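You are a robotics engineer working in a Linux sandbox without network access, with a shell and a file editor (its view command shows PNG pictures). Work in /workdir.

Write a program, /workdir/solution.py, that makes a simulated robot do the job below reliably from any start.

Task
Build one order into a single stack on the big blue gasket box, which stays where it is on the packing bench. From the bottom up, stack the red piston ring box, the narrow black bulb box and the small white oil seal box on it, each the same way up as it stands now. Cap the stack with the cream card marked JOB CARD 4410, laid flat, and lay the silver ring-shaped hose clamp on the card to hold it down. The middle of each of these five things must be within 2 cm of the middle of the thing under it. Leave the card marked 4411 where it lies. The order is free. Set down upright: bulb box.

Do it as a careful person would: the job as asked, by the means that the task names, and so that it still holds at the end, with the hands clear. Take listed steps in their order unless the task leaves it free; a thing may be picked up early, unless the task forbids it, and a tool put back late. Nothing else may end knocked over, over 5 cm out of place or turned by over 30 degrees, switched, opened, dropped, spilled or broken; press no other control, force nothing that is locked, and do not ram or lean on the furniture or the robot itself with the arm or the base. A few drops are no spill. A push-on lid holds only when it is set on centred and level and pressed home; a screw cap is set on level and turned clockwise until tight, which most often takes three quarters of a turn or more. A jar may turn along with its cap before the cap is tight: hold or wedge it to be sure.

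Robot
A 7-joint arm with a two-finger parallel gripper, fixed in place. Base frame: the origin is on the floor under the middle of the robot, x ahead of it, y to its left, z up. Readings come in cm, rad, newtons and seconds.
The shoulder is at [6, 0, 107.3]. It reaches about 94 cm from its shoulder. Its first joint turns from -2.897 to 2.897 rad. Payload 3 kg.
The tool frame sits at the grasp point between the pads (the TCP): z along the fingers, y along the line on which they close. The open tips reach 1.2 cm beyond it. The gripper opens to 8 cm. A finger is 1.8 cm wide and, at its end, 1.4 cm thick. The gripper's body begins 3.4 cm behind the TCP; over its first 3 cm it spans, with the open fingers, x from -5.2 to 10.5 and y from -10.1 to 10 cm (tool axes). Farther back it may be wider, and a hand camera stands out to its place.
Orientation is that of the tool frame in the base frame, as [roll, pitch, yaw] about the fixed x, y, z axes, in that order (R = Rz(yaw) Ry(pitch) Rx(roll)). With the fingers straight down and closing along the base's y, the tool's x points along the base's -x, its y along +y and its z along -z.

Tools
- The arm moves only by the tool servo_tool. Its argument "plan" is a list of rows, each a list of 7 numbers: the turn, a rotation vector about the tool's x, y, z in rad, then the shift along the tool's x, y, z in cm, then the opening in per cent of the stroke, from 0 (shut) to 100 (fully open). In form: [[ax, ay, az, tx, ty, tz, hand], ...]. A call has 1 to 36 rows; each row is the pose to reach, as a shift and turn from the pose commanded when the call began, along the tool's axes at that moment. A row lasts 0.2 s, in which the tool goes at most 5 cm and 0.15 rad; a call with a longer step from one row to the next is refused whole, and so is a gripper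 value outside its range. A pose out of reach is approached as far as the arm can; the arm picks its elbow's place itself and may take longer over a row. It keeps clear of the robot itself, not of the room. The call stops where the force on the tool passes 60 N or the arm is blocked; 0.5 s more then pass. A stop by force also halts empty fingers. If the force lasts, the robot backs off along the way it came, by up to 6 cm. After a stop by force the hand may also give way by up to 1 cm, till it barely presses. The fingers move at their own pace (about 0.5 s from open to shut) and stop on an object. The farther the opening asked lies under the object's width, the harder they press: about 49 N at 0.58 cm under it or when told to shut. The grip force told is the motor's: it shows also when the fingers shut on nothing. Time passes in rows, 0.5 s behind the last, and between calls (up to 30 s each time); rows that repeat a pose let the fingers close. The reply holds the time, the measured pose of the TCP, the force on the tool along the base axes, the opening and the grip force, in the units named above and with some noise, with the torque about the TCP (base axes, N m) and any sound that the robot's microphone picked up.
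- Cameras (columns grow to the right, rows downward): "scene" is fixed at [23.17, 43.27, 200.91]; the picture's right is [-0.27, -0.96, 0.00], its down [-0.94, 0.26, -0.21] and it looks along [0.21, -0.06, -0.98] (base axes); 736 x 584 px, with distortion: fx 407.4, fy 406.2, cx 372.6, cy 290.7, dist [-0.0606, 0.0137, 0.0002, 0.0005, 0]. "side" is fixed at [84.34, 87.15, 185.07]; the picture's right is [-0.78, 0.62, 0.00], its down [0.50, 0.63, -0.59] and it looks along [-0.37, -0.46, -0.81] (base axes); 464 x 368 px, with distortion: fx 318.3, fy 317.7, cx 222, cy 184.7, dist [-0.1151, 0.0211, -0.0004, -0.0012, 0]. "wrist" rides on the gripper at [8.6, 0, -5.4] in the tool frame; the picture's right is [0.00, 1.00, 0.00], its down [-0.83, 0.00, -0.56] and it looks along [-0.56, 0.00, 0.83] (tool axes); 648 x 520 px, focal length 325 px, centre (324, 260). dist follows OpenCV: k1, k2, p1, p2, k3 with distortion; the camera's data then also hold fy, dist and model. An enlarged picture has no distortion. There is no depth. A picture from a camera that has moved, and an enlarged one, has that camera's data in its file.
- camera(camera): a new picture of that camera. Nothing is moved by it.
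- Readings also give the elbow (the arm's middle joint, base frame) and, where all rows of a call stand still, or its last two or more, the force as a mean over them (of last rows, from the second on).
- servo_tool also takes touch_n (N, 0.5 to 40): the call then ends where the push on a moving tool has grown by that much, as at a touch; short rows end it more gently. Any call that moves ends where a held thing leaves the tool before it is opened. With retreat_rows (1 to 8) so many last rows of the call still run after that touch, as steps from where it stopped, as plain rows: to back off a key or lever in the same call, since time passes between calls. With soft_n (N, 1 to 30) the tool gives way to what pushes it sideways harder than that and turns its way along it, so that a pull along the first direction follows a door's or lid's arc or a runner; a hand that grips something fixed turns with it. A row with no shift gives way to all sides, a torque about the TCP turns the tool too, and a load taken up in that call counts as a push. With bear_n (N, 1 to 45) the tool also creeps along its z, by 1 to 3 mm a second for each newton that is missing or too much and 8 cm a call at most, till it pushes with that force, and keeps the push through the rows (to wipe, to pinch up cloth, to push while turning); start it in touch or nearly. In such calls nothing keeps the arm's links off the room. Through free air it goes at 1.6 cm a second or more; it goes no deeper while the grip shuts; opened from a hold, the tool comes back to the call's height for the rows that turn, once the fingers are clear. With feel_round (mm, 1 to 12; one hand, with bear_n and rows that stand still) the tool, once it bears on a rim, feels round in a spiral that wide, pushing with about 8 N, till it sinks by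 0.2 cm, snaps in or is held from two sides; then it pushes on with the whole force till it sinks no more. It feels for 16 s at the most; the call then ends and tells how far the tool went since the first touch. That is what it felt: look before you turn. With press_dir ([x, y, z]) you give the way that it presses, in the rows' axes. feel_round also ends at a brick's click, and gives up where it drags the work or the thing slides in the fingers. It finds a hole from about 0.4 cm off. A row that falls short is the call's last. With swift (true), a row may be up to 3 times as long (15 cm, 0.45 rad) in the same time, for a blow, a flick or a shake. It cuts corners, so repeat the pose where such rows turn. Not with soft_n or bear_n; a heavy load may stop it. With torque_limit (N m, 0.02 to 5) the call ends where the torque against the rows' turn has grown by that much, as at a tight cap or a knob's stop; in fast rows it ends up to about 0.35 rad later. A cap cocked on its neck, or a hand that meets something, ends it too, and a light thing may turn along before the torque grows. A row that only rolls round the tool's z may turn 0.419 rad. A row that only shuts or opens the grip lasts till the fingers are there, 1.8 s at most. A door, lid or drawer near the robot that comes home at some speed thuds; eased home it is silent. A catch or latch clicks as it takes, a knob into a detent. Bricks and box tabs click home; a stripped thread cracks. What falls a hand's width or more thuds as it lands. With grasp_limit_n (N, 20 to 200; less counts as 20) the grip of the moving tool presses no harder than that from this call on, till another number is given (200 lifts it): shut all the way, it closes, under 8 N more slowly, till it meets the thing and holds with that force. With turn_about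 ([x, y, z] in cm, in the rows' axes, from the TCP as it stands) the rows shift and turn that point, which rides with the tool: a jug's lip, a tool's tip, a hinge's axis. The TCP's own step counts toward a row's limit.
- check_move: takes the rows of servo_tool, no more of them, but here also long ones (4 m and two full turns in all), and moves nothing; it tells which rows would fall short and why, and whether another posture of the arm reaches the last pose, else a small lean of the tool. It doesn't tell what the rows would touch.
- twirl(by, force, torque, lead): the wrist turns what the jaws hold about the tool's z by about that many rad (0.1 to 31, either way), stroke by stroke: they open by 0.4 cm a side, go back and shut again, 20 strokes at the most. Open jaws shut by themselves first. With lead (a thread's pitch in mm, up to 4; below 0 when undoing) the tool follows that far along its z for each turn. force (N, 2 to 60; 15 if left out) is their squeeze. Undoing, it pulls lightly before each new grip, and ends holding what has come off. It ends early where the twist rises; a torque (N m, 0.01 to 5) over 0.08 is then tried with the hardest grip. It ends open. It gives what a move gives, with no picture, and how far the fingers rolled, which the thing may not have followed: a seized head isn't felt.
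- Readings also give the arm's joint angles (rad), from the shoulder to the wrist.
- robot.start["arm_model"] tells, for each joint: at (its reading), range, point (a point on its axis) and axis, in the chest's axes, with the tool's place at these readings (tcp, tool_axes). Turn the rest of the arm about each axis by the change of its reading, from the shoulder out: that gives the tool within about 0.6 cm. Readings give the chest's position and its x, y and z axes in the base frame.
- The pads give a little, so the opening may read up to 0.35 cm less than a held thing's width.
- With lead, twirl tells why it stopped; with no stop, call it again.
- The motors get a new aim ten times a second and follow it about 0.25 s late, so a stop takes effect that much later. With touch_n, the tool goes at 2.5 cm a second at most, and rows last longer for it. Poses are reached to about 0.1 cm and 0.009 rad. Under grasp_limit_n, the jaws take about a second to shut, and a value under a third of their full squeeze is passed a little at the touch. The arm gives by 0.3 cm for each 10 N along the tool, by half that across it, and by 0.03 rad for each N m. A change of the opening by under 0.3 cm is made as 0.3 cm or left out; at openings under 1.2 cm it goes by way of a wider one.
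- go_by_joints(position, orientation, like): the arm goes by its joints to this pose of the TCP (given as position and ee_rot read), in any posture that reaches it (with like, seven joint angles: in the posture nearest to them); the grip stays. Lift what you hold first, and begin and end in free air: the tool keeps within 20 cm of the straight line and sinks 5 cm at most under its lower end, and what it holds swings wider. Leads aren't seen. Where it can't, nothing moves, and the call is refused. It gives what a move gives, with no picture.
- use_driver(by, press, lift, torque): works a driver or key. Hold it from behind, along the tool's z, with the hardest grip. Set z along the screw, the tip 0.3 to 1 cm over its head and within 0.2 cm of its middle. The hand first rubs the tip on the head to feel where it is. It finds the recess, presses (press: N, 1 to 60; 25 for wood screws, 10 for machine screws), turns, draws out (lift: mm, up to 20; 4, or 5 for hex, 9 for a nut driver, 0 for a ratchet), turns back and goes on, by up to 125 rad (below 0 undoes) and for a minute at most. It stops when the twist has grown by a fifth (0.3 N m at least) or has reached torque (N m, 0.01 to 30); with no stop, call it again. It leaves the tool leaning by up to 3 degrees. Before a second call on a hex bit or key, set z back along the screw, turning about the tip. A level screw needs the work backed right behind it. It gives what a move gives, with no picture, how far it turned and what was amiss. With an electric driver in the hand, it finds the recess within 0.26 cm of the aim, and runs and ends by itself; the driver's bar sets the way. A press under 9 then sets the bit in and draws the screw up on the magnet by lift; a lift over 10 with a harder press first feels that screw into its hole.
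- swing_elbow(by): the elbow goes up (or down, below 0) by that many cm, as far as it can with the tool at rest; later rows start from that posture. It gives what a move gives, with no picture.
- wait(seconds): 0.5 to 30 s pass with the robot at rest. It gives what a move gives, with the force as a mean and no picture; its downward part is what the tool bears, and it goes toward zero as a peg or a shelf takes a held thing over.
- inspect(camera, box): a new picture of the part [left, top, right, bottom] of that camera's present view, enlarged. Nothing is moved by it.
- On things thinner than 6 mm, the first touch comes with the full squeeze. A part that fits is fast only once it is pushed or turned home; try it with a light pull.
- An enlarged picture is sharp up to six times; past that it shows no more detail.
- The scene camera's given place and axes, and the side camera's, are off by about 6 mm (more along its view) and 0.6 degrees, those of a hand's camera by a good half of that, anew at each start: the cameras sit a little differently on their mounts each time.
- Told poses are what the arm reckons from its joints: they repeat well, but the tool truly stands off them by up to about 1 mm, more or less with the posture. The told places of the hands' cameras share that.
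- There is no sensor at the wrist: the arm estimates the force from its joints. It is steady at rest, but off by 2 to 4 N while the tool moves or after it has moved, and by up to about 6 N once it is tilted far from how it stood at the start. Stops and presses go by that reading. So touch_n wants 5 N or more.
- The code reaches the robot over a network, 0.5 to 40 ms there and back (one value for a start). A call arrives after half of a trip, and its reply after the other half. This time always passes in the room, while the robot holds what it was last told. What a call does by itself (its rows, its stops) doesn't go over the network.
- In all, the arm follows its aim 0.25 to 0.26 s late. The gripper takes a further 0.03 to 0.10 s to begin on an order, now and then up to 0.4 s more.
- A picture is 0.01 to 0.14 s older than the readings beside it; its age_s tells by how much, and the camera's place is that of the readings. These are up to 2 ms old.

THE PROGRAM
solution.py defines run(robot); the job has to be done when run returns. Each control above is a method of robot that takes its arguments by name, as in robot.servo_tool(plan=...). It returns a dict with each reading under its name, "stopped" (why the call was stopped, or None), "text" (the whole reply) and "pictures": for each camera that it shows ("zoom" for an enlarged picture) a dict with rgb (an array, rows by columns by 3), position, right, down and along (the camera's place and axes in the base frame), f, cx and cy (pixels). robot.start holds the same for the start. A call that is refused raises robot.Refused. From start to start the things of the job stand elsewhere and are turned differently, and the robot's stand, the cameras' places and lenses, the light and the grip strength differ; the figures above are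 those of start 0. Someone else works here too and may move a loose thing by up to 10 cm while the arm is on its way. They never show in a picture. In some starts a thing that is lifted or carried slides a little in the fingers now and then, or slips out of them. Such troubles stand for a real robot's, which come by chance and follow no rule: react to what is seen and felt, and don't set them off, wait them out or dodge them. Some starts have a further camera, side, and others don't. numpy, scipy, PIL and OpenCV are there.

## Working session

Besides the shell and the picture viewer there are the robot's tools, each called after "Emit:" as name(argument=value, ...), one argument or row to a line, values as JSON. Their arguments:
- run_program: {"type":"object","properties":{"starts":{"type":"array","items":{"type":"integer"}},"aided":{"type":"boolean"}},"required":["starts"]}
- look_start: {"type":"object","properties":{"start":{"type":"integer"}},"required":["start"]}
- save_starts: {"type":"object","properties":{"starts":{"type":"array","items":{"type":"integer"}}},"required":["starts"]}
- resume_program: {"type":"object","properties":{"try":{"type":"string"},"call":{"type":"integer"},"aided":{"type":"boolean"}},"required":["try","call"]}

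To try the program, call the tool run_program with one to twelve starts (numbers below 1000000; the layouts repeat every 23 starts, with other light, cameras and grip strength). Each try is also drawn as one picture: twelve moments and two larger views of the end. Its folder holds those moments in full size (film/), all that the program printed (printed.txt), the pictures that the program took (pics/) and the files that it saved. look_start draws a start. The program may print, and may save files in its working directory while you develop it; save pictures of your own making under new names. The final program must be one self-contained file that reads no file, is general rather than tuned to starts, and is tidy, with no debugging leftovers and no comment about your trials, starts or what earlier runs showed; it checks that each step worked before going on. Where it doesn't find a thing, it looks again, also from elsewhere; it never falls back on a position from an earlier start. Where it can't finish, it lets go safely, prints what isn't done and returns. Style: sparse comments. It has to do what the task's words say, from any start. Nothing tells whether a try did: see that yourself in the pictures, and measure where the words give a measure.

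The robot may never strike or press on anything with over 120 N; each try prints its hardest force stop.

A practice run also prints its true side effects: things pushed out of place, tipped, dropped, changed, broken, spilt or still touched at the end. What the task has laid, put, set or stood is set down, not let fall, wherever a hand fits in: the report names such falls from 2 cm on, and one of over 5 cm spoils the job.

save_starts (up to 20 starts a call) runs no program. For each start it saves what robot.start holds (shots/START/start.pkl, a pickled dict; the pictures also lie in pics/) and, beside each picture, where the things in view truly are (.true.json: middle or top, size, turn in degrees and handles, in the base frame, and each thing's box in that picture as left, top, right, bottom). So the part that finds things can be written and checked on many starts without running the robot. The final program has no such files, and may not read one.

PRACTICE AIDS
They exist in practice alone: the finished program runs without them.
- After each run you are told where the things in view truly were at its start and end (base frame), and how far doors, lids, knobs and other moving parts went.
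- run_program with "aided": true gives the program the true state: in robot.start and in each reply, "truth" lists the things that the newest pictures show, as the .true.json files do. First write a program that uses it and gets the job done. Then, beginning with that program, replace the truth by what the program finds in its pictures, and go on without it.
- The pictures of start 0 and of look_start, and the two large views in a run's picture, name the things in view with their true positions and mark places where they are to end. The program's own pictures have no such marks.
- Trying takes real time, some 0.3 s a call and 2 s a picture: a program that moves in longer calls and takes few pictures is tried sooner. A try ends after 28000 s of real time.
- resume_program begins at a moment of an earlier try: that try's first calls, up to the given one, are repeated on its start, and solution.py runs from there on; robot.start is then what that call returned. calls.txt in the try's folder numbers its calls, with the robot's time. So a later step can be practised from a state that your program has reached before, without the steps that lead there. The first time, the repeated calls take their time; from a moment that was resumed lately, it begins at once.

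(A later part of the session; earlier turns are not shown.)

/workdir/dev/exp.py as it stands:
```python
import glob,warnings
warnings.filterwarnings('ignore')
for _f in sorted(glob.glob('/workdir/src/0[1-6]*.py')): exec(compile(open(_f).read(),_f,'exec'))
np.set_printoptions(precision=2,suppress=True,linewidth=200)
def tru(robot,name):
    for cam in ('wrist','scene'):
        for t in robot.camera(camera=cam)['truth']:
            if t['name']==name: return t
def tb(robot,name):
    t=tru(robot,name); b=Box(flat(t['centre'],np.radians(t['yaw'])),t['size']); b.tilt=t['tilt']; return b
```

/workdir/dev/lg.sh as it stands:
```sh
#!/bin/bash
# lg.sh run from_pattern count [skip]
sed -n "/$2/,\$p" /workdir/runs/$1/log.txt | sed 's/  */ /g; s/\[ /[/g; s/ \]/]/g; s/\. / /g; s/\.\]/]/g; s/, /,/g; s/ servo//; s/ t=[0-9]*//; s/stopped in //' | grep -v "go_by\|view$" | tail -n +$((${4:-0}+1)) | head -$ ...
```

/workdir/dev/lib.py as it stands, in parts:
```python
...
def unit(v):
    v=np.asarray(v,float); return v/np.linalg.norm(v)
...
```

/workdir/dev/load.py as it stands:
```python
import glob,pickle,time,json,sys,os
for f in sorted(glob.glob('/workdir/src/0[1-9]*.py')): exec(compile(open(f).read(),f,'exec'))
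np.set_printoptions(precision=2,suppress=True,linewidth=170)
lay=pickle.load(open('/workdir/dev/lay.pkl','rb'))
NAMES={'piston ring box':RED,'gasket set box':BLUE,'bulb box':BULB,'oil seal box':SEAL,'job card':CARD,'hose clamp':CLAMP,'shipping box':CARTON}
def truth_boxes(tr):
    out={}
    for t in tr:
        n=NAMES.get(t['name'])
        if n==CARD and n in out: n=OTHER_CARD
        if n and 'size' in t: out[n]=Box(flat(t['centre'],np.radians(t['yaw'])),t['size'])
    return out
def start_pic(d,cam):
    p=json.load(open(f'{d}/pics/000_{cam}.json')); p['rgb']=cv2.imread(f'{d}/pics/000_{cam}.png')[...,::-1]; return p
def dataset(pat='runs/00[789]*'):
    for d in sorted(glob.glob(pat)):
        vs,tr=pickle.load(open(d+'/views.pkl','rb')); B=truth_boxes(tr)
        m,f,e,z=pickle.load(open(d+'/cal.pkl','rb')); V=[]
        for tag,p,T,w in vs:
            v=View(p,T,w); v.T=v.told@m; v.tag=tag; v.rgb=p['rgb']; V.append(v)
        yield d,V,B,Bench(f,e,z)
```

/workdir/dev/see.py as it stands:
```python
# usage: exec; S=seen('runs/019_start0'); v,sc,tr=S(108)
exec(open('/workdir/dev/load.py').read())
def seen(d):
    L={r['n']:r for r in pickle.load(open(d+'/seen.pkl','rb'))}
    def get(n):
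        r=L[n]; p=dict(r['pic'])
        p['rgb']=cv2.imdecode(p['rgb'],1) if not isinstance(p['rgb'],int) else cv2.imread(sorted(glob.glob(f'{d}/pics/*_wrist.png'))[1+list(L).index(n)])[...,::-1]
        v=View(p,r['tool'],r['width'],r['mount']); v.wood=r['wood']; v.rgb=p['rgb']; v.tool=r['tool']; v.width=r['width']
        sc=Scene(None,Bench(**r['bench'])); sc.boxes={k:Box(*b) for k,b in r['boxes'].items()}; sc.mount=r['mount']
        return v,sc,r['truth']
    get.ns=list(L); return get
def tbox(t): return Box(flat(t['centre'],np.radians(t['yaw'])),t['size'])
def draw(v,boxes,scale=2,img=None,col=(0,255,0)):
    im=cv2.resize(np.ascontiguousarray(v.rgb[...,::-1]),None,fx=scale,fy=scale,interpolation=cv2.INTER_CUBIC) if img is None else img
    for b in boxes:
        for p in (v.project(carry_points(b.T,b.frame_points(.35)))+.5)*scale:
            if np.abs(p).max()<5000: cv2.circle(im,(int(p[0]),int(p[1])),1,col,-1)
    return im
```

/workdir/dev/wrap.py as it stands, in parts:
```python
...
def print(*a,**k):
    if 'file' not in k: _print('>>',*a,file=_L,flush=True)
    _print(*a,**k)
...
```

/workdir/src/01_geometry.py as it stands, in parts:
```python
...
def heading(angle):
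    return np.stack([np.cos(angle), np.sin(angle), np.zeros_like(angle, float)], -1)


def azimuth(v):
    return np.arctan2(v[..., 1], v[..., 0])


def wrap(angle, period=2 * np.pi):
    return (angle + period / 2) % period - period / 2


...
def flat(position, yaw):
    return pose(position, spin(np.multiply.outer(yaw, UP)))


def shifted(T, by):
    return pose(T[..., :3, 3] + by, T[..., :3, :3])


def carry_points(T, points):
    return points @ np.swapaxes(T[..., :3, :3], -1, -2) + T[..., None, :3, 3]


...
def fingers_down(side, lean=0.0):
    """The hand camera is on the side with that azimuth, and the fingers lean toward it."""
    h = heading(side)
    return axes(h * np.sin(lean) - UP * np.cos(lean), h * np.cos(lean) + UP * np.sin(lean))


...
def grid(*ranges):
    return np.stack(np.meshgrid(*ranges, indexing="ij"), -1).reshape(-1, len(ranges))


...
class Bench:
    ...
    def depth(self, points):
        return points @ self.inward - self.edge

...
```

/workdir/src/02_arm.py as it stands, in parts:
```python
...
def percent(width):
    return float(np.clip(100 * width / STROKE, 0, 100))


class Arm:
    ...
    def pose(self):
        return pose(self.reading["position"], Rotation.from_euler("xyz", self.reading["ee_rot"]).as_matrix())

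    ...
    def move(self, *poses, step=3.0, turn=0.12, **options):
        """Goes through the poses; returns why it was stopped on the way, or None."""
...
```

```bash
cd /workdir
cat > solution.py <<'E'
exec(open('/workdir/dev/exp.py').read())
def run(robot):
    a=Arm(robot); side0=azimuth(a.pose[:3,0]); b=tb(robot,'job card'); Z=b.middle[2]-.03; rng=np.random.default_rng(1)
    n=heading(b.yaw+np.pi/2); n*=np.sign(n@unit(b.middle*[1,1,0])); home=b.middle-5*n
    def card():
        t=[t for t in a.reading['truth'] if t['name']=='job card'][0]; return Box(flat(t['centre'],np.radians(t['yaw'])),t['size'])
    for k in range(40):
        if k: b=card()
        v=rng.choice([0,2,3.3,4.3,-3.3]); yaw=rng.choice([0,.15,.5]); op=rng.choice([2,5,8]); lean=rng.choice([0,.1,.4]); F=rng.choice([3,6,12]); step=rng.choice([.15,.4,1.2]); wait=rng.choice([0,5])
        if abs(v)>3: yaw=0
        R=fingers_down(b.yaw+wrap(side0-b.yaw-np.pi/2,np.pi)*0+np.pi/2+np.pi*(np.cos(side0-b.yaw-np.pi/2)<0)+yaw,lean); a.opening=op
        T=pose([*b.middle[:2],Z]+v*n-R@[-.9*np.sign(lean),0,TIP]-(lean>0)*np.sign(v)*.9*n,R)
        a.move(shifted(T,1*UP)); a.move(shifted(T,-.6*UP),step=.2,touch_n=6)
        d=unit(home-b.middle+rng.normal(size=3)*[.5,.5,0])*4; P=a.pose; f0=a.reading['force'][2]
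        s=a.move(*[P]*wait,shifted(P,d),step=step,bear_n=float(F),press_dir=(-UP@R).tolist()); f=np.array(a.reading['force']); z=a.pose[2,3]-T[2,3]
        a.move(shifted(a.pose,1.5*UP),step=1)
        print(f"{(card().middle-b.middle)@d/16:.2f} v{v} y{yaw} o{op} l{lean} F{F} s{step} w{wait} dir{np.degrees(azimuth(d)):.0f} f{np.hypot(*f[:2]):.0f}/{f[2]:.0f} dz{z:.2f}",'STOP'*bool(s))
E
```

```text
(no output)
```

Emit:
resume_program(
  try="022_start1",
  call=139,
  aided=true,
)

```text
start 1: the program ran to its end; ended at 577 s after 173 calls; force stops 1, the hardest at 60 N; side effects: none; picture: runs/027_start1/film.png
truly, at the start (base frame, cm): piston ring box middle [66.0, 23.3, 88.7], turned -102.0 degrees; gasket set box middle [58.2, 40.4, 89.0], turned 48.0 degrees; bulb box middle [53.7, 58.5, 91.2], turned 34.0 degrees; oil seal box middle [47.1, 49.7, 88.7], turned 123.0 degrees; job card middle [30.8, 73.9, 87.3], turned -48.0 degrees; hose clamp middle [35.4, 81.3, 87.8], turned 176.0 degrees
truly, at the end (base frame, cm): piston ring box middle [58.6, 40.9, 92.2], turned -121.0 degrees; gasket set box middle [58.2, 40.4, 89.0], turned 48.0 degrees; bulb box middle [58.7, 41.0, 97.7], turned 35.0 degrees; oil seal box middle [58.8, 41.0, 103.2], turned 153.0 degrees; job card middle [27.2, 70.4, 87.3], turned -48.0 degrees; hose clamp middle [35.4, 81.3, 87.8], turned 176.0 degrees; job card middle [19.4, 86.5, 87.3], turned -48.0 degrees; tested stamp middle [52.1, 89.0, 91.1], turned -48.0 degrees; scrap stamp middle [46.1, 95.7, 91.1], turned -48.0 degrees; packing bench top left drawer middle [17.8, 100.3, 74.8], slid to 0.0 (shut 0.0, open 40.0); packing bench middle left drawer middle [17.8, 100.3, 63.3], slid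 to 0.0 (shut 0.0, open 40.0); shipping box middle [69.2, 64.0, 93.7], turned -48.0 degrees
truly, parts that move: packing bench top left drawer slides from 0 (shut) to 400 (open) mm: 0 at the start, 0 to 0 on the way, 0 at the end; packing bench middle left drawer slides from 0 (shut) to 400 (open) mm: 0 at the start, 0 to 0 on the way, 0 at the end; packing bench top centre drawer slides from 0 (shut) to 400 (open) mm: 0 at the start, 0 to 0 on the way, 0 at the end
0.11 v3.3 y0 o8 l0.4 F3 s0.15 w5 dir-136 f4/4 dz-0.01 
0.66 v-3.3 y0 o5 l0.1 F6 s0.15 w0 dir-141 f3/5 dz-0.01 
0.07 v3.3 y0 o2 l0.0 F3 s0.4 w5 dir-129 f2/4 dz0.00 
0.05 v0.0 y0.0 o8 l0.0 F3 s0.4 w0 dir-103 f2/4 dz-0.01 
0.17 v2.0 y0.15 o8 l0.0 F12 s0.15 w0 dir179 f9/13 dz-0.01 
0.32 v-3.3 y0 o8 l0.1 F6 s1.2 w5 dir-89 f3/6 dz-0.05 
0.08 v2.0 y0.0 o5 l0.1 F12 s1.2 w0 dir-155 f8/12 dz-0.02 
0.07 v3.3 y0 o5 l0.4 F12 s0.15 w0 dir67 f13/12 dz-0.07 
0.09 v-3.3 y0 o5 l0.4 F6 s0.15 w0 dir132 f5/6 dz-0.02 
0.00 v0.0 y0.0 o5 l0.1 F3 s1.2 w0 dir-54 f1/3 dz0.01 
0.16 v-3.3 y0 o5 l0.0 F12 s0.4 w5 dir164 f10/11 dz-0.05 
0.12 v-3.3 y0 o8 l0.4 F6 s0.4 w5 dir18 f5/5 dz-0.02 
0.10 v-3.3 y0 o5 l0.4 F3 s0.4 w0 dir-69 f1/4 dz-0.02 
0.09 v2.0 y0.0 o2 l0.4 F12 s0.4 w0 dir32 f14/12 dz-0.06 
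0.13 v4.3 y0 o5 l0.1 F6 s0.15 w5 dir-70 f3/6 dz-0.02 
0.15 v2.0 y0.5 o5 l0.0 F12 s0.4 w5 dir128 f11/12 dz-0.02 
0.10 v0.0 y0.5 o2 l0.1 F12 s0.4 w5 dir146 f10/10 dz-0.05 
0.04 v0.0 y0.0 o2 l0.4 F3 s1.2 w5 dir-42 f1/3 dz0.01 
0.09 v0.0 y0.15 o5 l0.1 F6 s0.4 w0 dir-54 f4/6 dz-0.02 
0.12 v3.3 y0 o5 l0.1 F6 s0.15 w0 dir176 f6/7 dz-0.02 
0.00 v4.3 y0 o8 l0.1 F3 s1.2 w5 dir-21 f2/3 dz-0.07 
0.15 v4.3 y0 o8 l0.4 F12 s0.4 w5 dir-96 f8/12 dz-0.07 
0.02 v2.0 y0.0 o8 l0.1 F3 s1.2 w5 dir55 f1/2 dz-0.07 
0.09 v2.0 y0.0 o8 l0.1 F6 s1.2 w0 dir-60 f4/6 dz-0.03 
0.09 v-3.3 y0 o2 l0.4 F6 s0.4 w5 dir71 f7/6 dz-0.03 
0.00 v-3.3 y0 o2 l0.0 F6 s1.2 w5 dir69 f6/6 dz0.01 
0.08 v-3.3 y0 o8 l0.1 F6 s0.4 w0 dir69 f5/6 dz-0.04 
0.07 v2.0 y0.15 o8 l0.4 F3 s0.4 w5 dir61 f3/2 dz-0.09 
0.08 v2.0 y0.0 o8 l0.0 F6 s1.2 w0 dir-66 f3/6 dz-0.03 
0.06 v2.0 y0.5 o5 l0.1 F6 s1.2 w5 dir120 f6/6 dz-0.02 
0.02 v-3.3 y0 o8 l0.0 F6 s0.15 w0 dir98 f8/6 dz-0.05 
0.20 v3.3 y0 o8 l0.0 F12 s0.15 w5 dir-93 f9/13 dz-0.06 
0.03 v3.3 y0 o8 l0.4 F6 s0.4 w5 dir55 f1/2 dz-0.09 STOP
0.03 v4.3 y0 o2 l0.1 F12 s0.4 w5 dir127 f10/12 dz-0.07 
0.02 v4.3 y0 o8 l0.0 F12 s1.2 w5 dir125 f4/10 dz-0.05 
0.11 v2.0 y0.5 o2 l0.1 F6 s0.15 w0 dir126 f6/5 dz-0.04 
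0.10 v2.0 y0.5 o5 l0.4 F6 s1.2 w5 dir147 f7/6 dz-0.05 
0.08 v0.0 y0.5 o5 l0.0 F3 s0.4 w0 dir-63 f3/4 dz-0.02 
0.13 v3.3 y0 o2 l0.1 F6 s0.15 w0 dir-22 f3/7 dz-0.08 
0.02 v3.3 y0 o2 l0.1 F3 s0.15 w0 dir-133 f1/2 dz-0.01
```

```bash
cd /workdir
cat > solution.py <<'E'
exec(open('/workdir/dev/exp.py').read())
def run(robot):
    a=Arm(robot); side=azimuth(a.pose[:3,0]); b=tb(robot,'job card'); Z=b.middle[2]-.03
    n=heading(b.yaw+np.pi/2); n*=np.sign(n@unit(b.middle*[1,1,0])); side=azimuth(n*np.sign(n@heading(side))); R=fingers_down(side,0); a.opening=6
    def rel(v):
        a.reading=robot.servo_tool(plan=[[0,0,0,*(v@R).tolist(),75]]*3)
    def card(): return np.array([t for t in a.reading['truth'] if t['name']=='job card'][0]['centre'])
    for off in (-5.2,-2.4):
        T=pose([*b.middle[:2],Z+TIP]+off*n,R); a.move(shifted(a.pose,UP),shifted(T,1.2*UP),shifted(T,.4*UP),step=.5); o=[]
        for k in range(8):
            rel(-.1*UP); o.append(f"{a.pose[2,3]-T[2,3]:.2f}/{a.reading['force'][2]:.0f}")
        print('off',off,*o); o=[]; P=a.pose
        for k in range(14):
            rel(-.1*n); f=np.array(a.reading['force']); o.append(f"{(P[:3,3]-a.pose[:3,3])@n:.2f}:{f@n:.1f}/{f[2]:.1f}:{(b.middle-card())@n:.1f}")
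        print(*o)
E
```

```text
(no output)
```

Emit:
resume_program(
  try="022_start1",
  call=139,
  aided=true,
)

```text
start 1: the program ran to its end; ended at 280 s after 47 calls; force stops 0; side effects: job card is still touched; picture: runs/028_start1/film.png
truly, at the start (base frame, cm): piston ring box middle [66.0, 23.3, 88.7], turned -102.0 degrees; gasket set box middle [58.2, 40.4, 89.0], turned 48.0 degrees; bulb box middle [53.7, 58.5, 91.2], turned 34.0 degrees; oil seal box middle [47.1, 49.7, 88.7], turned 123.0 degrees; job card middle [30.8, 73.9, 87.3], turned -48.0 degrees; hose clamp middle [35.4, 81.3, 87.8], turned 176.0 degrees
truly, at the end (base frame, cm): piston ring box middle [58.6, 40.9, 92.2], turned -121.0 degrees; gasket set box middle [58.2, 40.4, 89.0], turned 48.0 degrees; bulb box middle [58.7, 41.0, 97.7], turned 35.0 degrees; oil seal box middle [58.8, 41.0, 103.2], turned 153.0 degrees; job card middle [30.3, 73.4, 87.3], turned -49.0 degrees; hose clamp middle [35.4, 81.3, 87.8], turned 176.0 degrees; job card middle [19.4, 86.5, 87.3], turned -48.0 degrees; tested stamp middle [52.1, 89.0, 91.1], turned -48.0 degrees; scrap stamp middle [46.1, 95.7, 91.1], turned -48.0 degrees; packing bench top left drawer middle [17.8, 100.3, 74.8], slid to 0.0 (shut 0.0, open 40.0); packing bench middle left drawer middle [17.8, 100.3, 63.3], slid to 0.0 (shut 0.0, open 40.0); shipping box middle [69.2, 64.0, 93.7], turned -48.0 degrees
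truly, parts that move: packing bench top left drawer slides from 0 (shut) to 400 (open) mm: 0 at the start, 0 to 0 on the way, 0 at the end; packing bench middle left drawer slides from 0 (shut) to 400 (open) mm: 0 at the start, 0 to 0 on the way, 0 at the end
off -5.2 0.30/0 0.21/1 0.10/0 0.01/1 -0.03/3 -0.04/6 -0.04/7 -0.04/7
0.00:0.3/8.4:0.0 0.02:2.7/7.8:0.0 0.08:4.2/6.0:0.0 0.19:5.0/6.2:0.0 0.24:5.1/6.3:0.0 0.37:5.1/5.3:0.0 0.42:4.5/4.8:0.0 0.53:4.7/4.2:0.0 0.63:4.5/4.7:0.0 0.75:5.8/5.2:0.0 0.86:6.4/5.6:0.0 0.93:6.7/5.8:0.0 1.03:7.0/5.8:0.0 1.06:6.8/5.8:0.0
off -2.4 0.02/3 0.01/5 0.01/6 0.00/8 0.00/10 0.00/11 0.00/13 0.00/14
0.00:-1.3/13.6:0.0 0.01:1.5/12.7:0.0 0.01:4.0/11.8:0.0 0.06:6.5/11.3:0.0 0.16:6.8/10.6:0.1 0.23:7.5/10.1:0.1 0.32:8.0/9.9:0.1 0.42:8.8/10.0:0.1 0.61:6.2/11.6:0.3 0.69:6.3/12.3:0.3 0.80:5.9/12.0:0.4 0.90:6.7/12.2:0.5 0.99:5.1/12.4:0.6 1.10:6.0/12.2:0.7
```

Emit:
resume_program(
  try="022_start6",
  call=146,
  aided=true,
)

```text
start 6: the program ran to its end; ended at 288 s after 47 calls; force stops 0; side effects: job card is still touched; picture: runs/029_start6/film.png
truly, at the start (base frame, cm): piston ring box middle [57.9, 21.5, 89.2], turned 47.0 degrees; gasket set box middle [46.0, 38.5, 89.4], turned -62.0 degrees; bulb box middle [6.9, 71.9, 91.7], turned 44.0 degrees; oil seal box middle [30.2, 52.5, 89.2], turned -96.0 degrees; job card middle [18.1, 71.5, 87.7], turned -42.0 degrees; hose clamp middle [35.5, 60.9, 88.3], turned -2.0 degrees
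truly, at the end (base frame, cm): piston ring box middle [45.9, 38.0, 92.7], turned 83.0 degrees; gasket set box middle [46.0, 38.5, 89.4], turned -62.0 degrees; bulb box middle [45.9, 38.1, 98.2], turned 22.0 degrees; oil seal box middle [45.9, 38.1, 103.7], turned -93.0 degrees; job card middle [17.3, 70.7, 87.7], turned -42.0 degrees; hose clamp middle [35.5, 60.9, 88.3], turned -2.0 degrees; job card middle [5.5, 82.9, 87.7], turned -42.0 degrees; tested stamp middle [37.7, 88.8, 91.6], turned -42.0 degrees; scrap stamp middle [31.0, 94.8, 91.6], turned -42.0 degrees; shipping box middle [57.3, 65.7, 94.2], turned -42.0 degrees; shop rag middle [-16.0, 100.9, 88.0], its own corners [[-6.3, 101.3, 87.7], [-6.7, 101.8, 87.9], [-6.9, 101.4, 88.1], [-6.9, 101.0, 88.3]], 27% lying open
off -5.2 0.29/-3 0.20/-1 0.12/-2 0.03/-0 0.03/2 0.03/4 0.03/6 0.03/8
0.01:-1.3/7.1:0.0 0.01:1.6/6.2:0.0 0.02:3.5/5.6:0.0 0.10:4.0/5.9:0.0 0.20:4.2/5.7:0.0 0.29:5.1/6.0:0.0 0.36:5.4/6.3:0.0 0.51:5.0/6.5:0.0 0.56:5.0/6.6:0.0 0.70:6.3/6.9:0.0 0.73:6.2/6.8:0.0 0.87:6.2/5.9:0.0 1.02:6.9/5.7:0.0 1.08:6.1/5.4:0.0
off -2.4 0.08/2 0.08/4 0.08/6 0.08/7 0.07/8 0.07/10 0.07/12 0.04/13
0.00:-0.2/11.6:-0.1 0.05:1.4/11.3:-0.1 0.18:1.6/11.3:0.1 0.21:1.3/11.4:0.1 0.35:1.3/11.1:0.2 0.50:2.1/11.1:0.3 0.59:2.6/12.0:0.5 0.64:2.4/12.1:0.6 0.79:2.1/13.3:0.7 0.82:2.3/13.4:0.7 0.98:1.3/13.3:0.8 1.13:2.1/14.3:1.0 1.16:2.1/14.6:1.0 1.26:1.9/12.8:1.1
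```

```bash
cd /workdir
cat > solution.py <<'E'
exec(open('/workdir/dev/exp.py').read())
def run(robot):
    a=Arm(robot); side0=azimuth(a.pose[:3,0]); b=tb(robot,'job card'); Z=87.25; rng=np.random.default_rng(1)
    n=heading(b.yaw+np.pi/2); n*=np.sign(n@unit(b.middle*[1,1,0])); home=b.middle-5*n
    def card():
        t=[t for t in a.reading['truth'] if t['name']=='job card'][0]; return Box(flat(t['centre'],np.radians(t['yaw'])),t['size'])
    def st(T): f=np.array(a.reading['force']); return f"f{np.hypot(*f[:2]):.0f}/{f[2]:.0f} dz{a.pose[2,3]-T[2,3]:.2f}"
    for k in range(24):
        if k: b=card()
        m=heading(b.yaw+np.pi/2); m*=np.sign(m@n); way=1 if (b.middle-home)@n>0 else -1
        op=rng.choice([0,3,6]); lean=rng.choice([0,.1,.3]); F=rng.choice([6,10,16]); step=rng.choice([.2,.4,.8]); slow=rng.choice([.05,.1])
        R=fingers_down(azimuth(m),lean*way); a.opening=op
        T=pose([*b.middle[:2],Z]+way*m*4.3-R@[-.9*way,0,TIP],R)
        a.move(shifted(T,1*UP)); a.move(shifted(T,-.6*UP),step=.2,touch_n=6); P=a.pose; d=-way*m; kw=dict(bear_n=float(F),press_dir=(-UP@R).tolist())
        s=a.move(*[P]*4,shifted(P,d*1.2),step=slow,turn=.05,**kw); o=f"{(card().middle-b.middle)@d:.1f} "+st(T)
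        s=s or a.move(shifted(a.pose,d*4.3),step=step,turn=.05,**kw); o+=f" | {(card().middle-b.middle)@d:.1f} "+st(T)
        a.move(shifted(a.pose,1.5*UP),step=1)
        print(o,f"| way{way} o{op} l{lean} F{F} {slow} s{step}",'STOP'*bool(s))
E
```

```text
(no output)
```

Emit:
resume_program(
  try="022_start1",
  call=139,
  aided=true,
)

```text
start 1: the program ran to its end; ended at 547 s after 121 calls; force stops 0; side effects: none; picture: runs/030_start1/film.png
truly, at the start (base frame, cm): piston ring box middle [66.0, 23.3, 88.7], turned -102.0 degrees; gasket set box middle [58.2, 40.4, 89.0], turned 48.0 degrees; bulb box middle [53.7, 58.5, 91.2], turned 34.0 degrees; oil seal box middle [47.1, 49.7, 88.7], turned 123.0 degrees; job card middle [30.8, 73.9, 87.3], turned -48.0 degrees; hose clamp middle [35.4, 81.3, 87.8], turned 176.0 degrees
truly, at the end (base frame, cm): piston ring box middle [58.6, 40.9, 92.2], turned -121.0 degrees; gasket set box middle [58.2, 40.4, 89.0], turned 48.0 degrees; bulb box middle [58.7, 41.0, 97.7], turned 35.0 degrees; oil seal box middle [58.8, 41.0, 103.2], turned 153.0 degrees; job card middle [27.8, 71.5, 87.3], turned -43.0 degrees; hose clamp middle [36.8, 81.8, 87.9], turned 169.0 degrees; job card middle [19.4, 86.5, 87.3], turned -48.0 degrees; tested stamp middle [52.1, 89.0, 91.1], turned -48.0 degrees; scrap stamp middle [46.1, 95.7, 91.1], turned -48.0 degrees; packing bench top left drawer middle [17.8, 100.3, 74.8], slid to 0.0 (shut 0.0, open 40.0); packing bench middle left drawer middle [17.8, 100.3, 63.3], slid to 0.0 (shut 0.0, open 40.0); shipping box middle [69.2, 64.0, 93.7], turned -48.0 degrees
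truly, parts that move: packing bench top left drawer slides from 0 (shut) to 400 (open) mm: 0 at the start, 0 to 0 on the way, 0 at the end; packing bench middle left drawer slides from 0 (shut) to 400 (open) mm: 0 at the start, 0 to 0 on the way, 0 at the end
0.1 f15/16 dz-0.00 | 1.1 f13/16 dz-0.01 | way1 o3 l0.1 F16 0.05 s0.8 
0.0 f13/16 dz-0.02 | 3.8 f12/16 dz0.01 | way1 o0 l0.3 F16 0.05 s0.2 
0.2 f5/5 dz0.01 | 0.7 f7/6 dz0.01 | way-1 o6 l0.1 F6 0.05 s0.8 
0.4 f8/10 dz-0.03 | 4.8 f1/10 dz-0.03 | way1 o3 l0.1 F10 0.05 s0.2 
0.3 f10/13 dz-0.03 | 1.1 f13/16 dz-0.03 | way-1 o6 l0.3 F16 0.1 s0.4 
0.6 f8/16 dz-0.04 | 5.1 f2/15 dz-0.05 | way-1 o0 l0.1 F16 0.05 s0.2 
0.4 f2/18 dz-0.05 | 4.7 f2/15 dz-0.02 | way1 o0 l0.1 F16 0.05 s0.2 
0.5 f6/6 dz-0.05 | 4.3 f5/8 dz-0.03 | way-1 o3 l0.3 F6 0.05 s0.4 
0.6 f4/5 dz-0.04 | 1.6 f5/7 dz0.04 | way1 o0 l0.3 F6 0.05 s0.2 
0.8 f2/15 dz-0.04 | 5.1 f3/16 dz-0.04 | way-1 o3 l0.0 F16 0.1 s0.8 
0.6 f3/5 dz-0.06 | 1.9 f4/5 dz-0.01 | way1 o0 l0.3 F6 0.1 s0.4 
0.6 f1/7 dz-0.04 | 4.8 f3/5 dz0.01 | way1 o0 l0.3 F6 0.1 s0.2 
0.8 f2/5 dz-0.02 | 5.0 f2/6 dz-0.03 | way-1 o3 l0.1 F6 0.05 s0.2 
0.0 f18/15 dz-0.03 | 2.1 f14/16 dz-0.00 | way1 o3 l0.1 F16 0.1 s0.4 
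0.5 f3/10 dz-0.04 | 1.6 f6/10 dz-0.01 | way1 o6 l0.3 F10 0.1 s0.2 
0.3 f9/10 dz-0.03 | 0.9 f8/10 dz-0.02 | way-1 o3 l0.3 F10 0.05 s0.4 
0.7 f8/16 dz-0.07 | 4.7 f13/19 dz-0.06 | way-1 o3 l0.1 F16 0.05 s0.8 
0.6 f3/5 dz-0.04 | 2.0 f4/6 dz0.02 | way1 o3 l0.3 F6 0.1 s0.4 
0.0 f15/16 dz-0.01 | 4.7 f3/16 dz-0.05 | way1 o3 l0.1 F16 0.1 s0.4 
0.7 f4/5 dz-0.04 | 3.1 f2/5 dz-0.01 | way-1 o6 l0.0 F6 0.1 s0.4 
0.5 f11/17 dz-0.04 | 1.7 f12/17 dz-0.01 | way1 o0 l0.3 F16 0.1 s0.8 
0.6 f12/16 dz-0.06 | 5.0 f7/15 dz-0.05 | way-1 o0 l0.1 F16 0.05 s0.4 
0.1 f4/6 dz0.02 | 0.6 f5/7 dz-0.01 | way1 o3 l0.0 F6 0.1 s0.8 
0.0 f15/16 dz-0.02 | 2.5 f11/16 dz-0.01 | way1 o6 l0.3 F16 0.05 s0.2
```

```bash
cd /workdir && dev/lg.sh 022_start7 '^slide_out' 400 | grep -B1 "bear_" | tail -n +16 | grep -v '^--' | cut -c1-95; dev/lg.sh 022_start7 '^slide_out' 400 | tail -22 | cut -c1-130; dev/lg.sh 022_start1 '^slide_out job' 400 | grep "bear_" | cut -c1-90
```

```text
 #107 n=12 p=[76.06 30.29 91.66] F=[-1 0 1] w=6.47 g=0 T[76.1,30.2,89.0] y119 t0 touch=6 STOP r
 #108 n=25 p=[69.27 16.22 89.43] F=[-0 -2 2] w=6.47 g=0 T[75.9,29.3,89.0] y119 t0 bear_=8 
 #120 n=12 p=[75.79 29.36 91.69] F=[-0 -0 1] w=6.47 g=0 T[75.9,29.3,89.0] y119 t0 touch=6 STOP 
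 #121 n=27 p=[71.62 13.44 89.42] F=[1 0 1] w=6.47 g=0 T[75.5,28.6,89.0] y121 t0 bear_=8 
 #142 n=11 p=[75.4 28.64 91.68] F=[-1 -1 1] w=6.47 g=0 T[75.5,28.6,89.0] y121 t0 touch=6 STOP r
 #143 n=23 p=[69.95 15.46 90.84] F=[0 1 -0] w=6.47 g=0 T[74.2,24.2,89.0] y122 t0 bear_=8 
 #155 n=11 p=[74.18 24.24 91.7] F=[-2 -1 6] w=6.47 g=0 T[74.2,24.2,89.0] y122 t0 touch=6 STOP r
 #156 n=19 p=[71.36 13.94 91.64] F=[-1 6 8] w=6.51 g=1 T[73.3,19.9,89.2] y123 t3 bear_=8 
 #168 n=12 p=[73.25 20.02 91.68] F=[-0 -1 1] w=6.47 g=0 T[73.4,20.0,88.9] y123 t0 touch=6 STOP 
 #169 n=17 p=[73.3 12.09 91.62] F=[-1 6 8] w=6.51 g=2 T[73.5,16.8,88.9] y125 t0 bear_=8 
 #186 n=12 p=[73.49 16.85 91.7] F=[0 -1 1] w=6.47 g=0 T[73.5,16.8,89.0] y125 t0 touch=6 STOP ro
 #187 n=11 p=[72.81 12.39 91.66] F=[-1 1 8] w=6.51 g=1 T[73.2,14.5,88.9] y126 t0 bear_=8 
 #199 n=12 p=[73.14 14.51 91.7] F=[-2 -0 3] w=6.47 g=0 T[73.2,14.5,89.0] y126 t0 touch=6 STOP r
 #200 n=11 p=[73.82 11.43 91.65] F=[-2 7 9] w=6.55 g=3 T[73.3,14.3,88.9] y126 t0 bear_=8 
 #222 n=11 p=[73.22 14.28 91.69] F=[0 1 1] w=6.47 g=0 T[73.3,14.3,89.0] y126 t0 touch=6 STOP ro
 #223 n=8 p=[72.05 13.44 91.66] F=[4 4 8] w=6.47 g=0 T[73.2,14.3,89.0] y126 t0 bear_=8 
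 #235 n=11 p=[73.1 14.34 91.67] F=[-1 -2 4] w=6.47 g=0 T[73.2,14.3,88.9] y126 t0 touch=6 STOP r
 #236 n=11 p=[73.96 11.18 91.66] F=[1 5 6] w=6.51 g=2 T[73.5,13.4,88.9] y127 t0 bear_=8 
 #261 n=12 p=[73.46 13.42 91.69] F=[-2 -0 3] w=6.47 g=0 T[73.5,13.4,88.9] y127 t0 touch=6 STOP 
 #262 n=7 p=[72.56 12.74 91.67] F=[2 2 8] w=6.47 g=0 T[73.5,13.4,88.9] y127 t0 bear_=8 
 #287 n=12 p=[73.4 13.38 91.66] F=[-1 2 1] w=6.47 g=0 T[73.5,13.4,88.9] y127 t0 touch=6 STOP ro
 #288 n=7 p=[72.72 12.72 91.67] F=[3 5 8] w=6.47 g=0 T[73.5,13.3,89.0] y127 t0 bear_=8 
last_look piston ring box
 #286 n=4 p=[73.37 13.38 92.87] F=[-1 0 1] w=6.47 g=0 T[73.5,13.4,89.0] y127 t0 touch=10 
 #287 n=12 p=[73.4 13.38 91.66] F=[-1 2 1] w=6.47 g=0 T[73.5,13.4,88.9] y127 t0 touch=6 STOP row 10: touch
 #288 n=7 p=[72.72 12.72 91.67] F=[3 5 8] w=6.47 g=0 T[73.5,13.3,89.0] y127 t0 bear_=8 
 #289 n=5 p=[72.57 12.55 95.21] F=[-2 1 0] w=6.47 g=0 T[73.5,13.4,89.0] y127 t0 
locate piston ring box
 #290 n=9 p=[68.49 11.81 115.46] F=[-1 1 1] w=6.47 g=0 T[73.5,13.4,89.0] y127 t0 
 choose 2 -> 2 cost 2.80 (least 2.32) q [-0.42 0.37 0.32 2.32 2.2 1.19 -1.27] 0.0s
take piston ring box
 choose 2 -> 1 cost 2.90 (least 2.32) q [-0.2 -0.19 0.14 2.24 2.02 0.91 -0.62] 0.0s
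 #297 n=11 p=[66.24 7 95.14] F=[-2 6 0] w=6.47 g=0 T[73.5,13.4,89.0] y127 t0 
last_look piston ring box
 SEE piston ring box [73.84 13.68 88.95] yaw 36 err [0.34 0.28 -0.05] truth ([73.5,13.4,89.0],127.0,0)
 #299 n=6 p=[66.67 7.34 89.09] F=[-4 5 -1] w=6.47 g=0 T[73.5,13.4,89.0] y127 t0 
 #300 n=11 p=[70.13 10.42 89.17] F=[-6 4 0] w=6.47 g=0 T[73.5,13.4,89.0] y127 t0 touch=6 STOP row 11: touch
 #301 n=6 p=[66.71 7.28 89.12] F=[-2 5 -0] w=6.47 g=0 T[73.5,13.4,89.0] y127 t0 
>> Trying again: the fingers met something at the piston ring box.
recover
 #302 n=6 p=[63.68 4.69 89.06] F=[-3 5 -1] w=6.47 g=0 T[73.5,13.4,89.0] y127 t0 
 #303 n=14 p=[63.63 4.57 124.5] F=[-2 4 -0] w=6.47 g=0 T[73.5,13.4,89.0] y127 t0 
>> Not done: ['piston ring box','bulb box','oil seal box','job card 4410','hose clamp']
cpu 69
 #141 n=29 p=[28.64 55.93 88.44] F=[2 8 10] w=7.96 g=0 T[30.5,73.0,87.3] y-47 t0 bear_=8 
 #162 n=29 p=[28.87 55.42 88.44] F=[2 4 8] w=7.96 g=0 T[30.3,72.5,87.3] y-46 t0 bear_=8 
 #183 n=27 p=[29.06 55.27 88.42] F=[2 7 8] w=7.96 g=0 T[30.0,71.6,87.3] y-45 t0 bear_=8 
 #205 n=27 p=[29.34 54.8 88.43] F=[0 5 6] w=7.96 g=0 T[29.6,70.3,87.3] y-43 t0 bear_=8 
 #226 n=27 p=[29.8 54.35 88.44] F=[3 7 7] w=7.96 g=0 T[29.5,69.7,87.3] y-43 t0 bear_=8 
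 #243 n=25 p=[30.1 54.22 88.44] F=[2 7 10] w=7.96 g=0 T[29.4,69.2,87.3] y-42 t0 bear_=8 
 #265 n=25 p=[30.29 54.03 88.42] F=[3 6 10] w=7.92 g=0 T[29.3,68.6,87.3] y-41 t0 bear_=8 
 #282 n=25 p=[30.47 53.66 88.43] F=[3 7 9] w=7.96 g=0 T[29.3,68.1,87.3] y-41 t0 bear_=8 
 #299 n=25 p=[30.63 53.43 88.42] F=[-1 7 11] w=7.96 g=0 T[29.2,67.5,87.3] y-40 t0 bear_=8 
 #317 n=25 p=[31.08 53.02 88.43] F=[1 5 9] w=7.96 g=0 T[29.1,66.4,87.3] y-39 t0 bear_=8 
 #330 n=21 p=[29.51 54.72 88.44] F=[3 7 6] w=7.96 g=0 T[28.9,65.7,87.3] y-38 t0 bear_=8 
 #343 n=21 p=[29.72 54.53 88.45] F=[1 8 6] w=7.92 g=0 T[28.8,65.0,87.3] y-37 t0 bear_=8 
```

```bash
cd /workdir
cat > solution.py <<'E'
exec(open('/workdir/dev/exp.py').read())
def run(robot):
    a=Arm(robot); side0=azimuth(a.pose[:3,0]); b=tb(robot,'job card'); Z=87.25; rng=np.random.default_rng(1)
    n=heading(b.yaw+np.pi/2); n*=np.sign(n@unit(b.middle*[1,1,0])); home=b.middle-5*n
    def card():
        t=[t for t in a.reading['truth'] if t['name']=='job card'][0]; return Box(flat(t['centre'],np.radians(t['yaw'])),t['size'])
    def st(T): f=np.array(a.reading['force']); return f"f{np.hypot(*f[:2]):.0f}/{f[2]:.0f} dz{a.pose[2,3]-T[2,3]:.2f}"
    for k,(mode,F,step,op,along) in enumerate([('bear',12,.03,6,0),('bear',25,.03,6,0),('bear',5,.03,6,0),('pos',12,.03,6,0),('pos',12,.1,6,0),('pos',12,.5,6,0),('pos',25,.1,6,0),('pos',25,3,6,0),('pos',5,.1,6,0),('bear',12,.06,4,1),('bear',12,.06,0,1),('saw',12,.3,6,0),('saw',12,.6,6,0),('saw',25,.6,6,0),('saw',6,.3,6,0)]):
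        if k: b=card()
        m=heading(b.yaw+np.pi/2); m*=np.sign(m@n); way=1 if (b.middle-home)@n>0 else -1
        R=fingers_down(azimuth(m)+along*np.pi/2,0); a.opening=op
        T=pose([*b.middle[:2],Z+TIP],R)
        a.move(shifted(T,1*UP)); a.move(shifted(T,-.6*UP),step=.2,touch_n=6); d=-way*m; kw=dict(bear_n=float(F),press_dir=(-UP@R).tolist())
        a.move(*[a.pose]*6,**kw); P=a.pose
        if mode=='saw':
            rows=[]; N=int(round(3/step)); up=UP*(F*.04+.1)
            for i in range(N): rows+=[d*step*i+up,d*step*i+up,d*step*(i+1)]
            a.reading=robot.servo_tool(plan=[[0,0,0,*(v@R).tolist(),percent(op)] for v in rows])
        else:
            N=int(round(3/step))
            while N>0:
                a.reading=robot.servo_tool(plan=[[0,0,0,*(d@R*step*(i+1)).tolist(),percent(op)] for i in range(min(N,34))],**(kw if mode=='bear' else {})); N-=34
        o=st(T); a.move(shifted(a.pose,2*UP),step=1)
        print(f"{(card().middle-b.middle)@d/3:.2f}",o,mode,F,step,op,along,way)
E
```

```text
(no output)
```

Emit:
resume_program(
  try="022_start1",
  call=139,
  aided=true,
)

```text
start 1: the program ran to its end; ended at 473 s after 86 calls; force stops 0; side effects: none; picture: runs/031_start1/film.png
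truly, at the start (base frame, cm): piston ring box middle [66.0, 23.3, 88.7], turned -102.0 degrees; gasket set box middle [58.2, 40.4, 89.0], turned 48.0 degrees; bulb box middle [53.7, 58.5, 91.2], turned 34.0 degrees; oil seal box middle [47.1, 49.7, 88.7], turned 123.0 degrees; job card middle [30.8, 73.9, 87.3], turned -48.0 degrees; hose clamp middle [35.4, 81.3, 87.8], turned 176.0 degrees
truly, at the end (base frame, cm): piston ring box middle [58.6, 40.9, 92.2], turned -121.0 degrees; gasket set box middle [58.2, 40.4, 89.0], turned 48.0 degrees; bulb box middle [58.7, 41.0, 97.7], turned 35.0 degrees; oil seal box middle [58.8, 41.0, 103.2], turned 153.0 degrees; job card middle [26.7, 70.7, 87.3], turned -53.0 degrees; hose clamp middle [35.4, 81.3, 87.8], turned 176.0 degrees; job card middle [19.4, 86.5, 87.3], turned -48.0 degrees; tested stamp middle [52.1, 89.0, 91.1], turned -48.0 degrees; scrap stamp middle [46.1, 95.7, 91.1], turned -48.0 degrees; packing bench top left drawer middle [17.8, 100.3, 74.8], slid to 0.0 (shut 0.0, open 40.0); packing bench middle left drawer middle [17.8, 100.3, 63.3], slid to 0.0 (shut 0.0, open 40.0); shipping box middle [69.2, 64.0, 93.7], turned -48.0 degrees
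truly, parts that move: packing bench top left drawer slides from 0 (shut) to 400 (open) mm: 0 at the start, 0 to 0 on the way, 0 at the end; packing bench middle left drawer slides from 0 (shut) to 400 (open) mm: 0 at the start, 0 to 0 on the way, 0 at the end
0.45 f8/12 dz0.01 bear 12 0.03 6 0 1
0.26 f19/23 dz0.01 bear 25 0.03 6 0 1
0.24 f3/5 dz0.00 bear 5 0.03 6 0 1
0.43 f7/9 dz0.00 pos 12 0.03 6 0 1
0.19 f9/11 dz-0.01 pos 12 0.1 6 0 1
0.12 f9/8 dz0.00 pos 12 0.5 6 0 1
0.31 f21/26 dz-0.02 pos 25 0.1 6 0 -1
0.15 f18/21 dz0.01 pos 25 3 6 0 1
0.09 f4/5 dz0.01 pos 5 0.1 6 0 1
0.09 f7/10 dz-0.04 bear 12 0.06 4 1 1
0.26 f9/11 dz-0.03 bear 12 0.06 0 1 -1
0.05 f8/11 dz-0.02 saw 12 0.3 6 0 1
0.07 f9/9 dz-0.02 saw 12 0.6 6 0 1
0.17 f16/25 dz-0.02 saw 25 0.6 6 0 1
0.00 f4/5 dz0.02 saw 6 0.3 6 0 -1
```

```bash
cd /workdir
python - <<'E'
exec(open('/workdir/dev/see.py').read())
S=seen('runs/022_start7'); v,sc,tr=S(S.ns[-1]); print(np.degrees(sc.bench.facing), np.degrees(azimuth(v.tool[:3,2])))
T=pose([70.13,10.42,89.17],v.tool[:3,:3]); print(sc.bench.depth(carry_points(T,np.array([[-.9,0,1.2],[.9,0,1.2]]))))
E
dev/lg.sh 022_start6 '^take hose' 50 | tail -n +8 | cut -c1-140 | head -24
```

```text
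42.030716034871766 42.0094526589268
[-0.02 -0.02]
carry
 choose 16 -> 11 cost 0.25 (least 0.08) q [1.55 0.6 -0.44 1.8 0.11 0.69 0.99] 0.1s
 #185 n=5 p=[35.13 60.9 93.12] F=[-0 1 -2] w=3.90 g=19 T[35.6,60.9,92.2] y-2 t0 
 #186 n=20 p=[45.8 38.28 109.15] F=[-2 -0 -2] w=3.87 g=22 T[46.2,38.3,108.3] y2 t1 
 #187 n=18 p=[45.82 38.19 106.7] F=[-3 -0 -4] w=3.87 g=22 T[46.3,38.2,105.8] y2 t1 touch=6 
let_go
 #188 n=5 p=[45.83 38.17 106.69] F=[-2 -0 -3] w=6.27 g=0 T[46.3,38.2,105.8] y3 t0 
 #189 n=7 p=[44.63 37.93 112.53] F=[-2 -1 -5] w=6.27 g=0 T[46.3,38.2,105.8] y3 t0 
locate hose clamp
 #190 n=4 p=[44.66 38.03 115.67] F=[-1 -1 -2] w=6.27 g=0 T[46.3,38.2,105.8] y3 t0 
 SEE hose clamp [45.96 39.99 105.79] yaw -90 err [0.06 1.81 -0.01] truth ([46.3,38.2,105.8],3.0,0)
stack hose clamp
locate hose clamp
take hose clamp
 choose 160 -> 24 cost 0.15 (least 0.00) q [0.74 -0.03 0.02 1.89 0 1.29 0.76] 0.1s
 #201 n=3 p=[45.9 38.13 110.82] F=[-1 1 -3] w=6.27 g=0 T[46.3,38.2,105.8] y3 t0 
last_look hose clamp
 SEE hose clamp [45 39.58 105.79] yaw -90 err [-0.9 1.4 -0.01] truth ([46.3,38.2,105.8],3.0,0)
 #203 n=2 p=[45.01 39.53 110.88] F=[-2 1 -4] w=6.27 g=0 T[46.3,38.2,105.8] y3 t0 
 #204 n=10 p=[45.05 39.6 107.61] F=[-2 -0 -2] w=6.27 g=0 T[46.3,38.3,105.8] y3 t1 touch=6 STOP row 9: touch
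 #205 n=5 p=[44.97 39.53 110.89] F=[-3 -1 -4] w=6.27 g=0 T[46.4,38.3,105.8] y4 t0 
>> Trying again: the fingers met something at the hose clamp.
recover
 #206 n=5 p=[44.92 39.52 114.86] F=[-2 -0 -2] w=6.27 g=0 T[46.4,38.3,105.8] y4 t0 
```

```bash
cd /workdir && python - <<'E'
exec(open('/workdir/dev/see.py').read())
ims=[]
for r in ('021_start0','022_start3','022_start6'):
    S=seen('runs/'+r)
    for n in S.ns:
        v,sc,tr=S(n)
        if sc.boxes[CLAMP].foot>sc.bench.z+10 and len(ims)<8 and not (r[:3]=='021' and n>205):
            t=tbox(tr[CLAMP]); c=t.middle-.4*heading(t.yaw)+.6*UP
            g=grid(np.arange(-4,4,.025),np.arange(-4,4,.025),(0,)).reshape(320,320,3)+c
            ims.append((np.exp(np.nan_to_num(v.at(g)))-12).clip(0,255).astype(np.uint8)[...,::-1])
while len(ims)<8: ims.append(ims[0]*0)
cv2.imwrite('v/a.png',np.vstack([np.hstack(ims[:4]),np.hstack(ims[4:8])]))
E
```

```text
Traceback (most recent call last):
  File "<stdin>", line 7, in <module>
KeyError: 'hose clamp'
```

View /workdir/v/a.png

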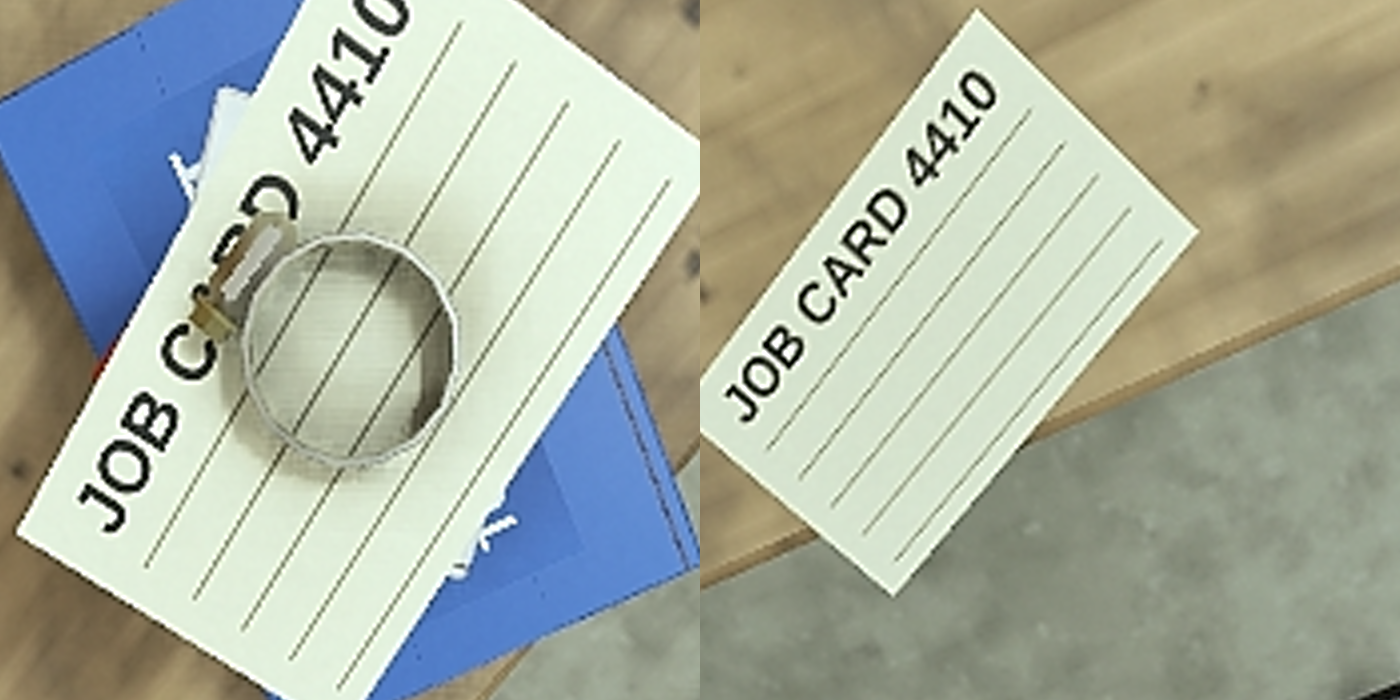

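```bash
cd /workdir && cat > dev/t20.py <<'E'
exec(open('/workdir/dev/see.py').read())
def oncard(pats):
    for d in sorted(x for p in pats for x in glob.glob('runs/'+p)):
        if not os.path.exists(d+'/seen.pkl'): continue
        S=seen(d)
        for n in S.ns[6:]:
            v,sc,tr=S(n)
            if CLAMP in sc.boxes and CLAMP in tr and sc.boxes[CLAMP].foot>sc.bench.z+10 and not ('021' in d and n>205):
                t=tbox(tr[CLAMP]); yield d,n,v,sc,t.middle-.4*heading(t.yaw)
def tile(ims,cols):
    while len(ims)%cols: ims.append(ims[0]*0)
    cv2.imwrite('v/a.png',np.vstack([np.hstack(ims[k:k+cols]) for k in range(0,len(ims),cols)]))
def ortho(v,c,r=4,n=320):
    g=grid(np.linspace(-r,r,n),np.linspace(-r,r,n),(0,)).reshape(n,n,3)+c
    return (np.exp(np.nan_to_num(v.at(g)))-12).clip(0,255).astype(np.uint8)[...,::-1].copy()
E
python - <<'E'
exec(open('/workdir/dev/t20.py').read())
tile([ortho(v,c+.6*UP) for d,n,v,sc,c in oncard(['021*','022_start[36]'])][:8],4)
E
```

```text
(no output)
```

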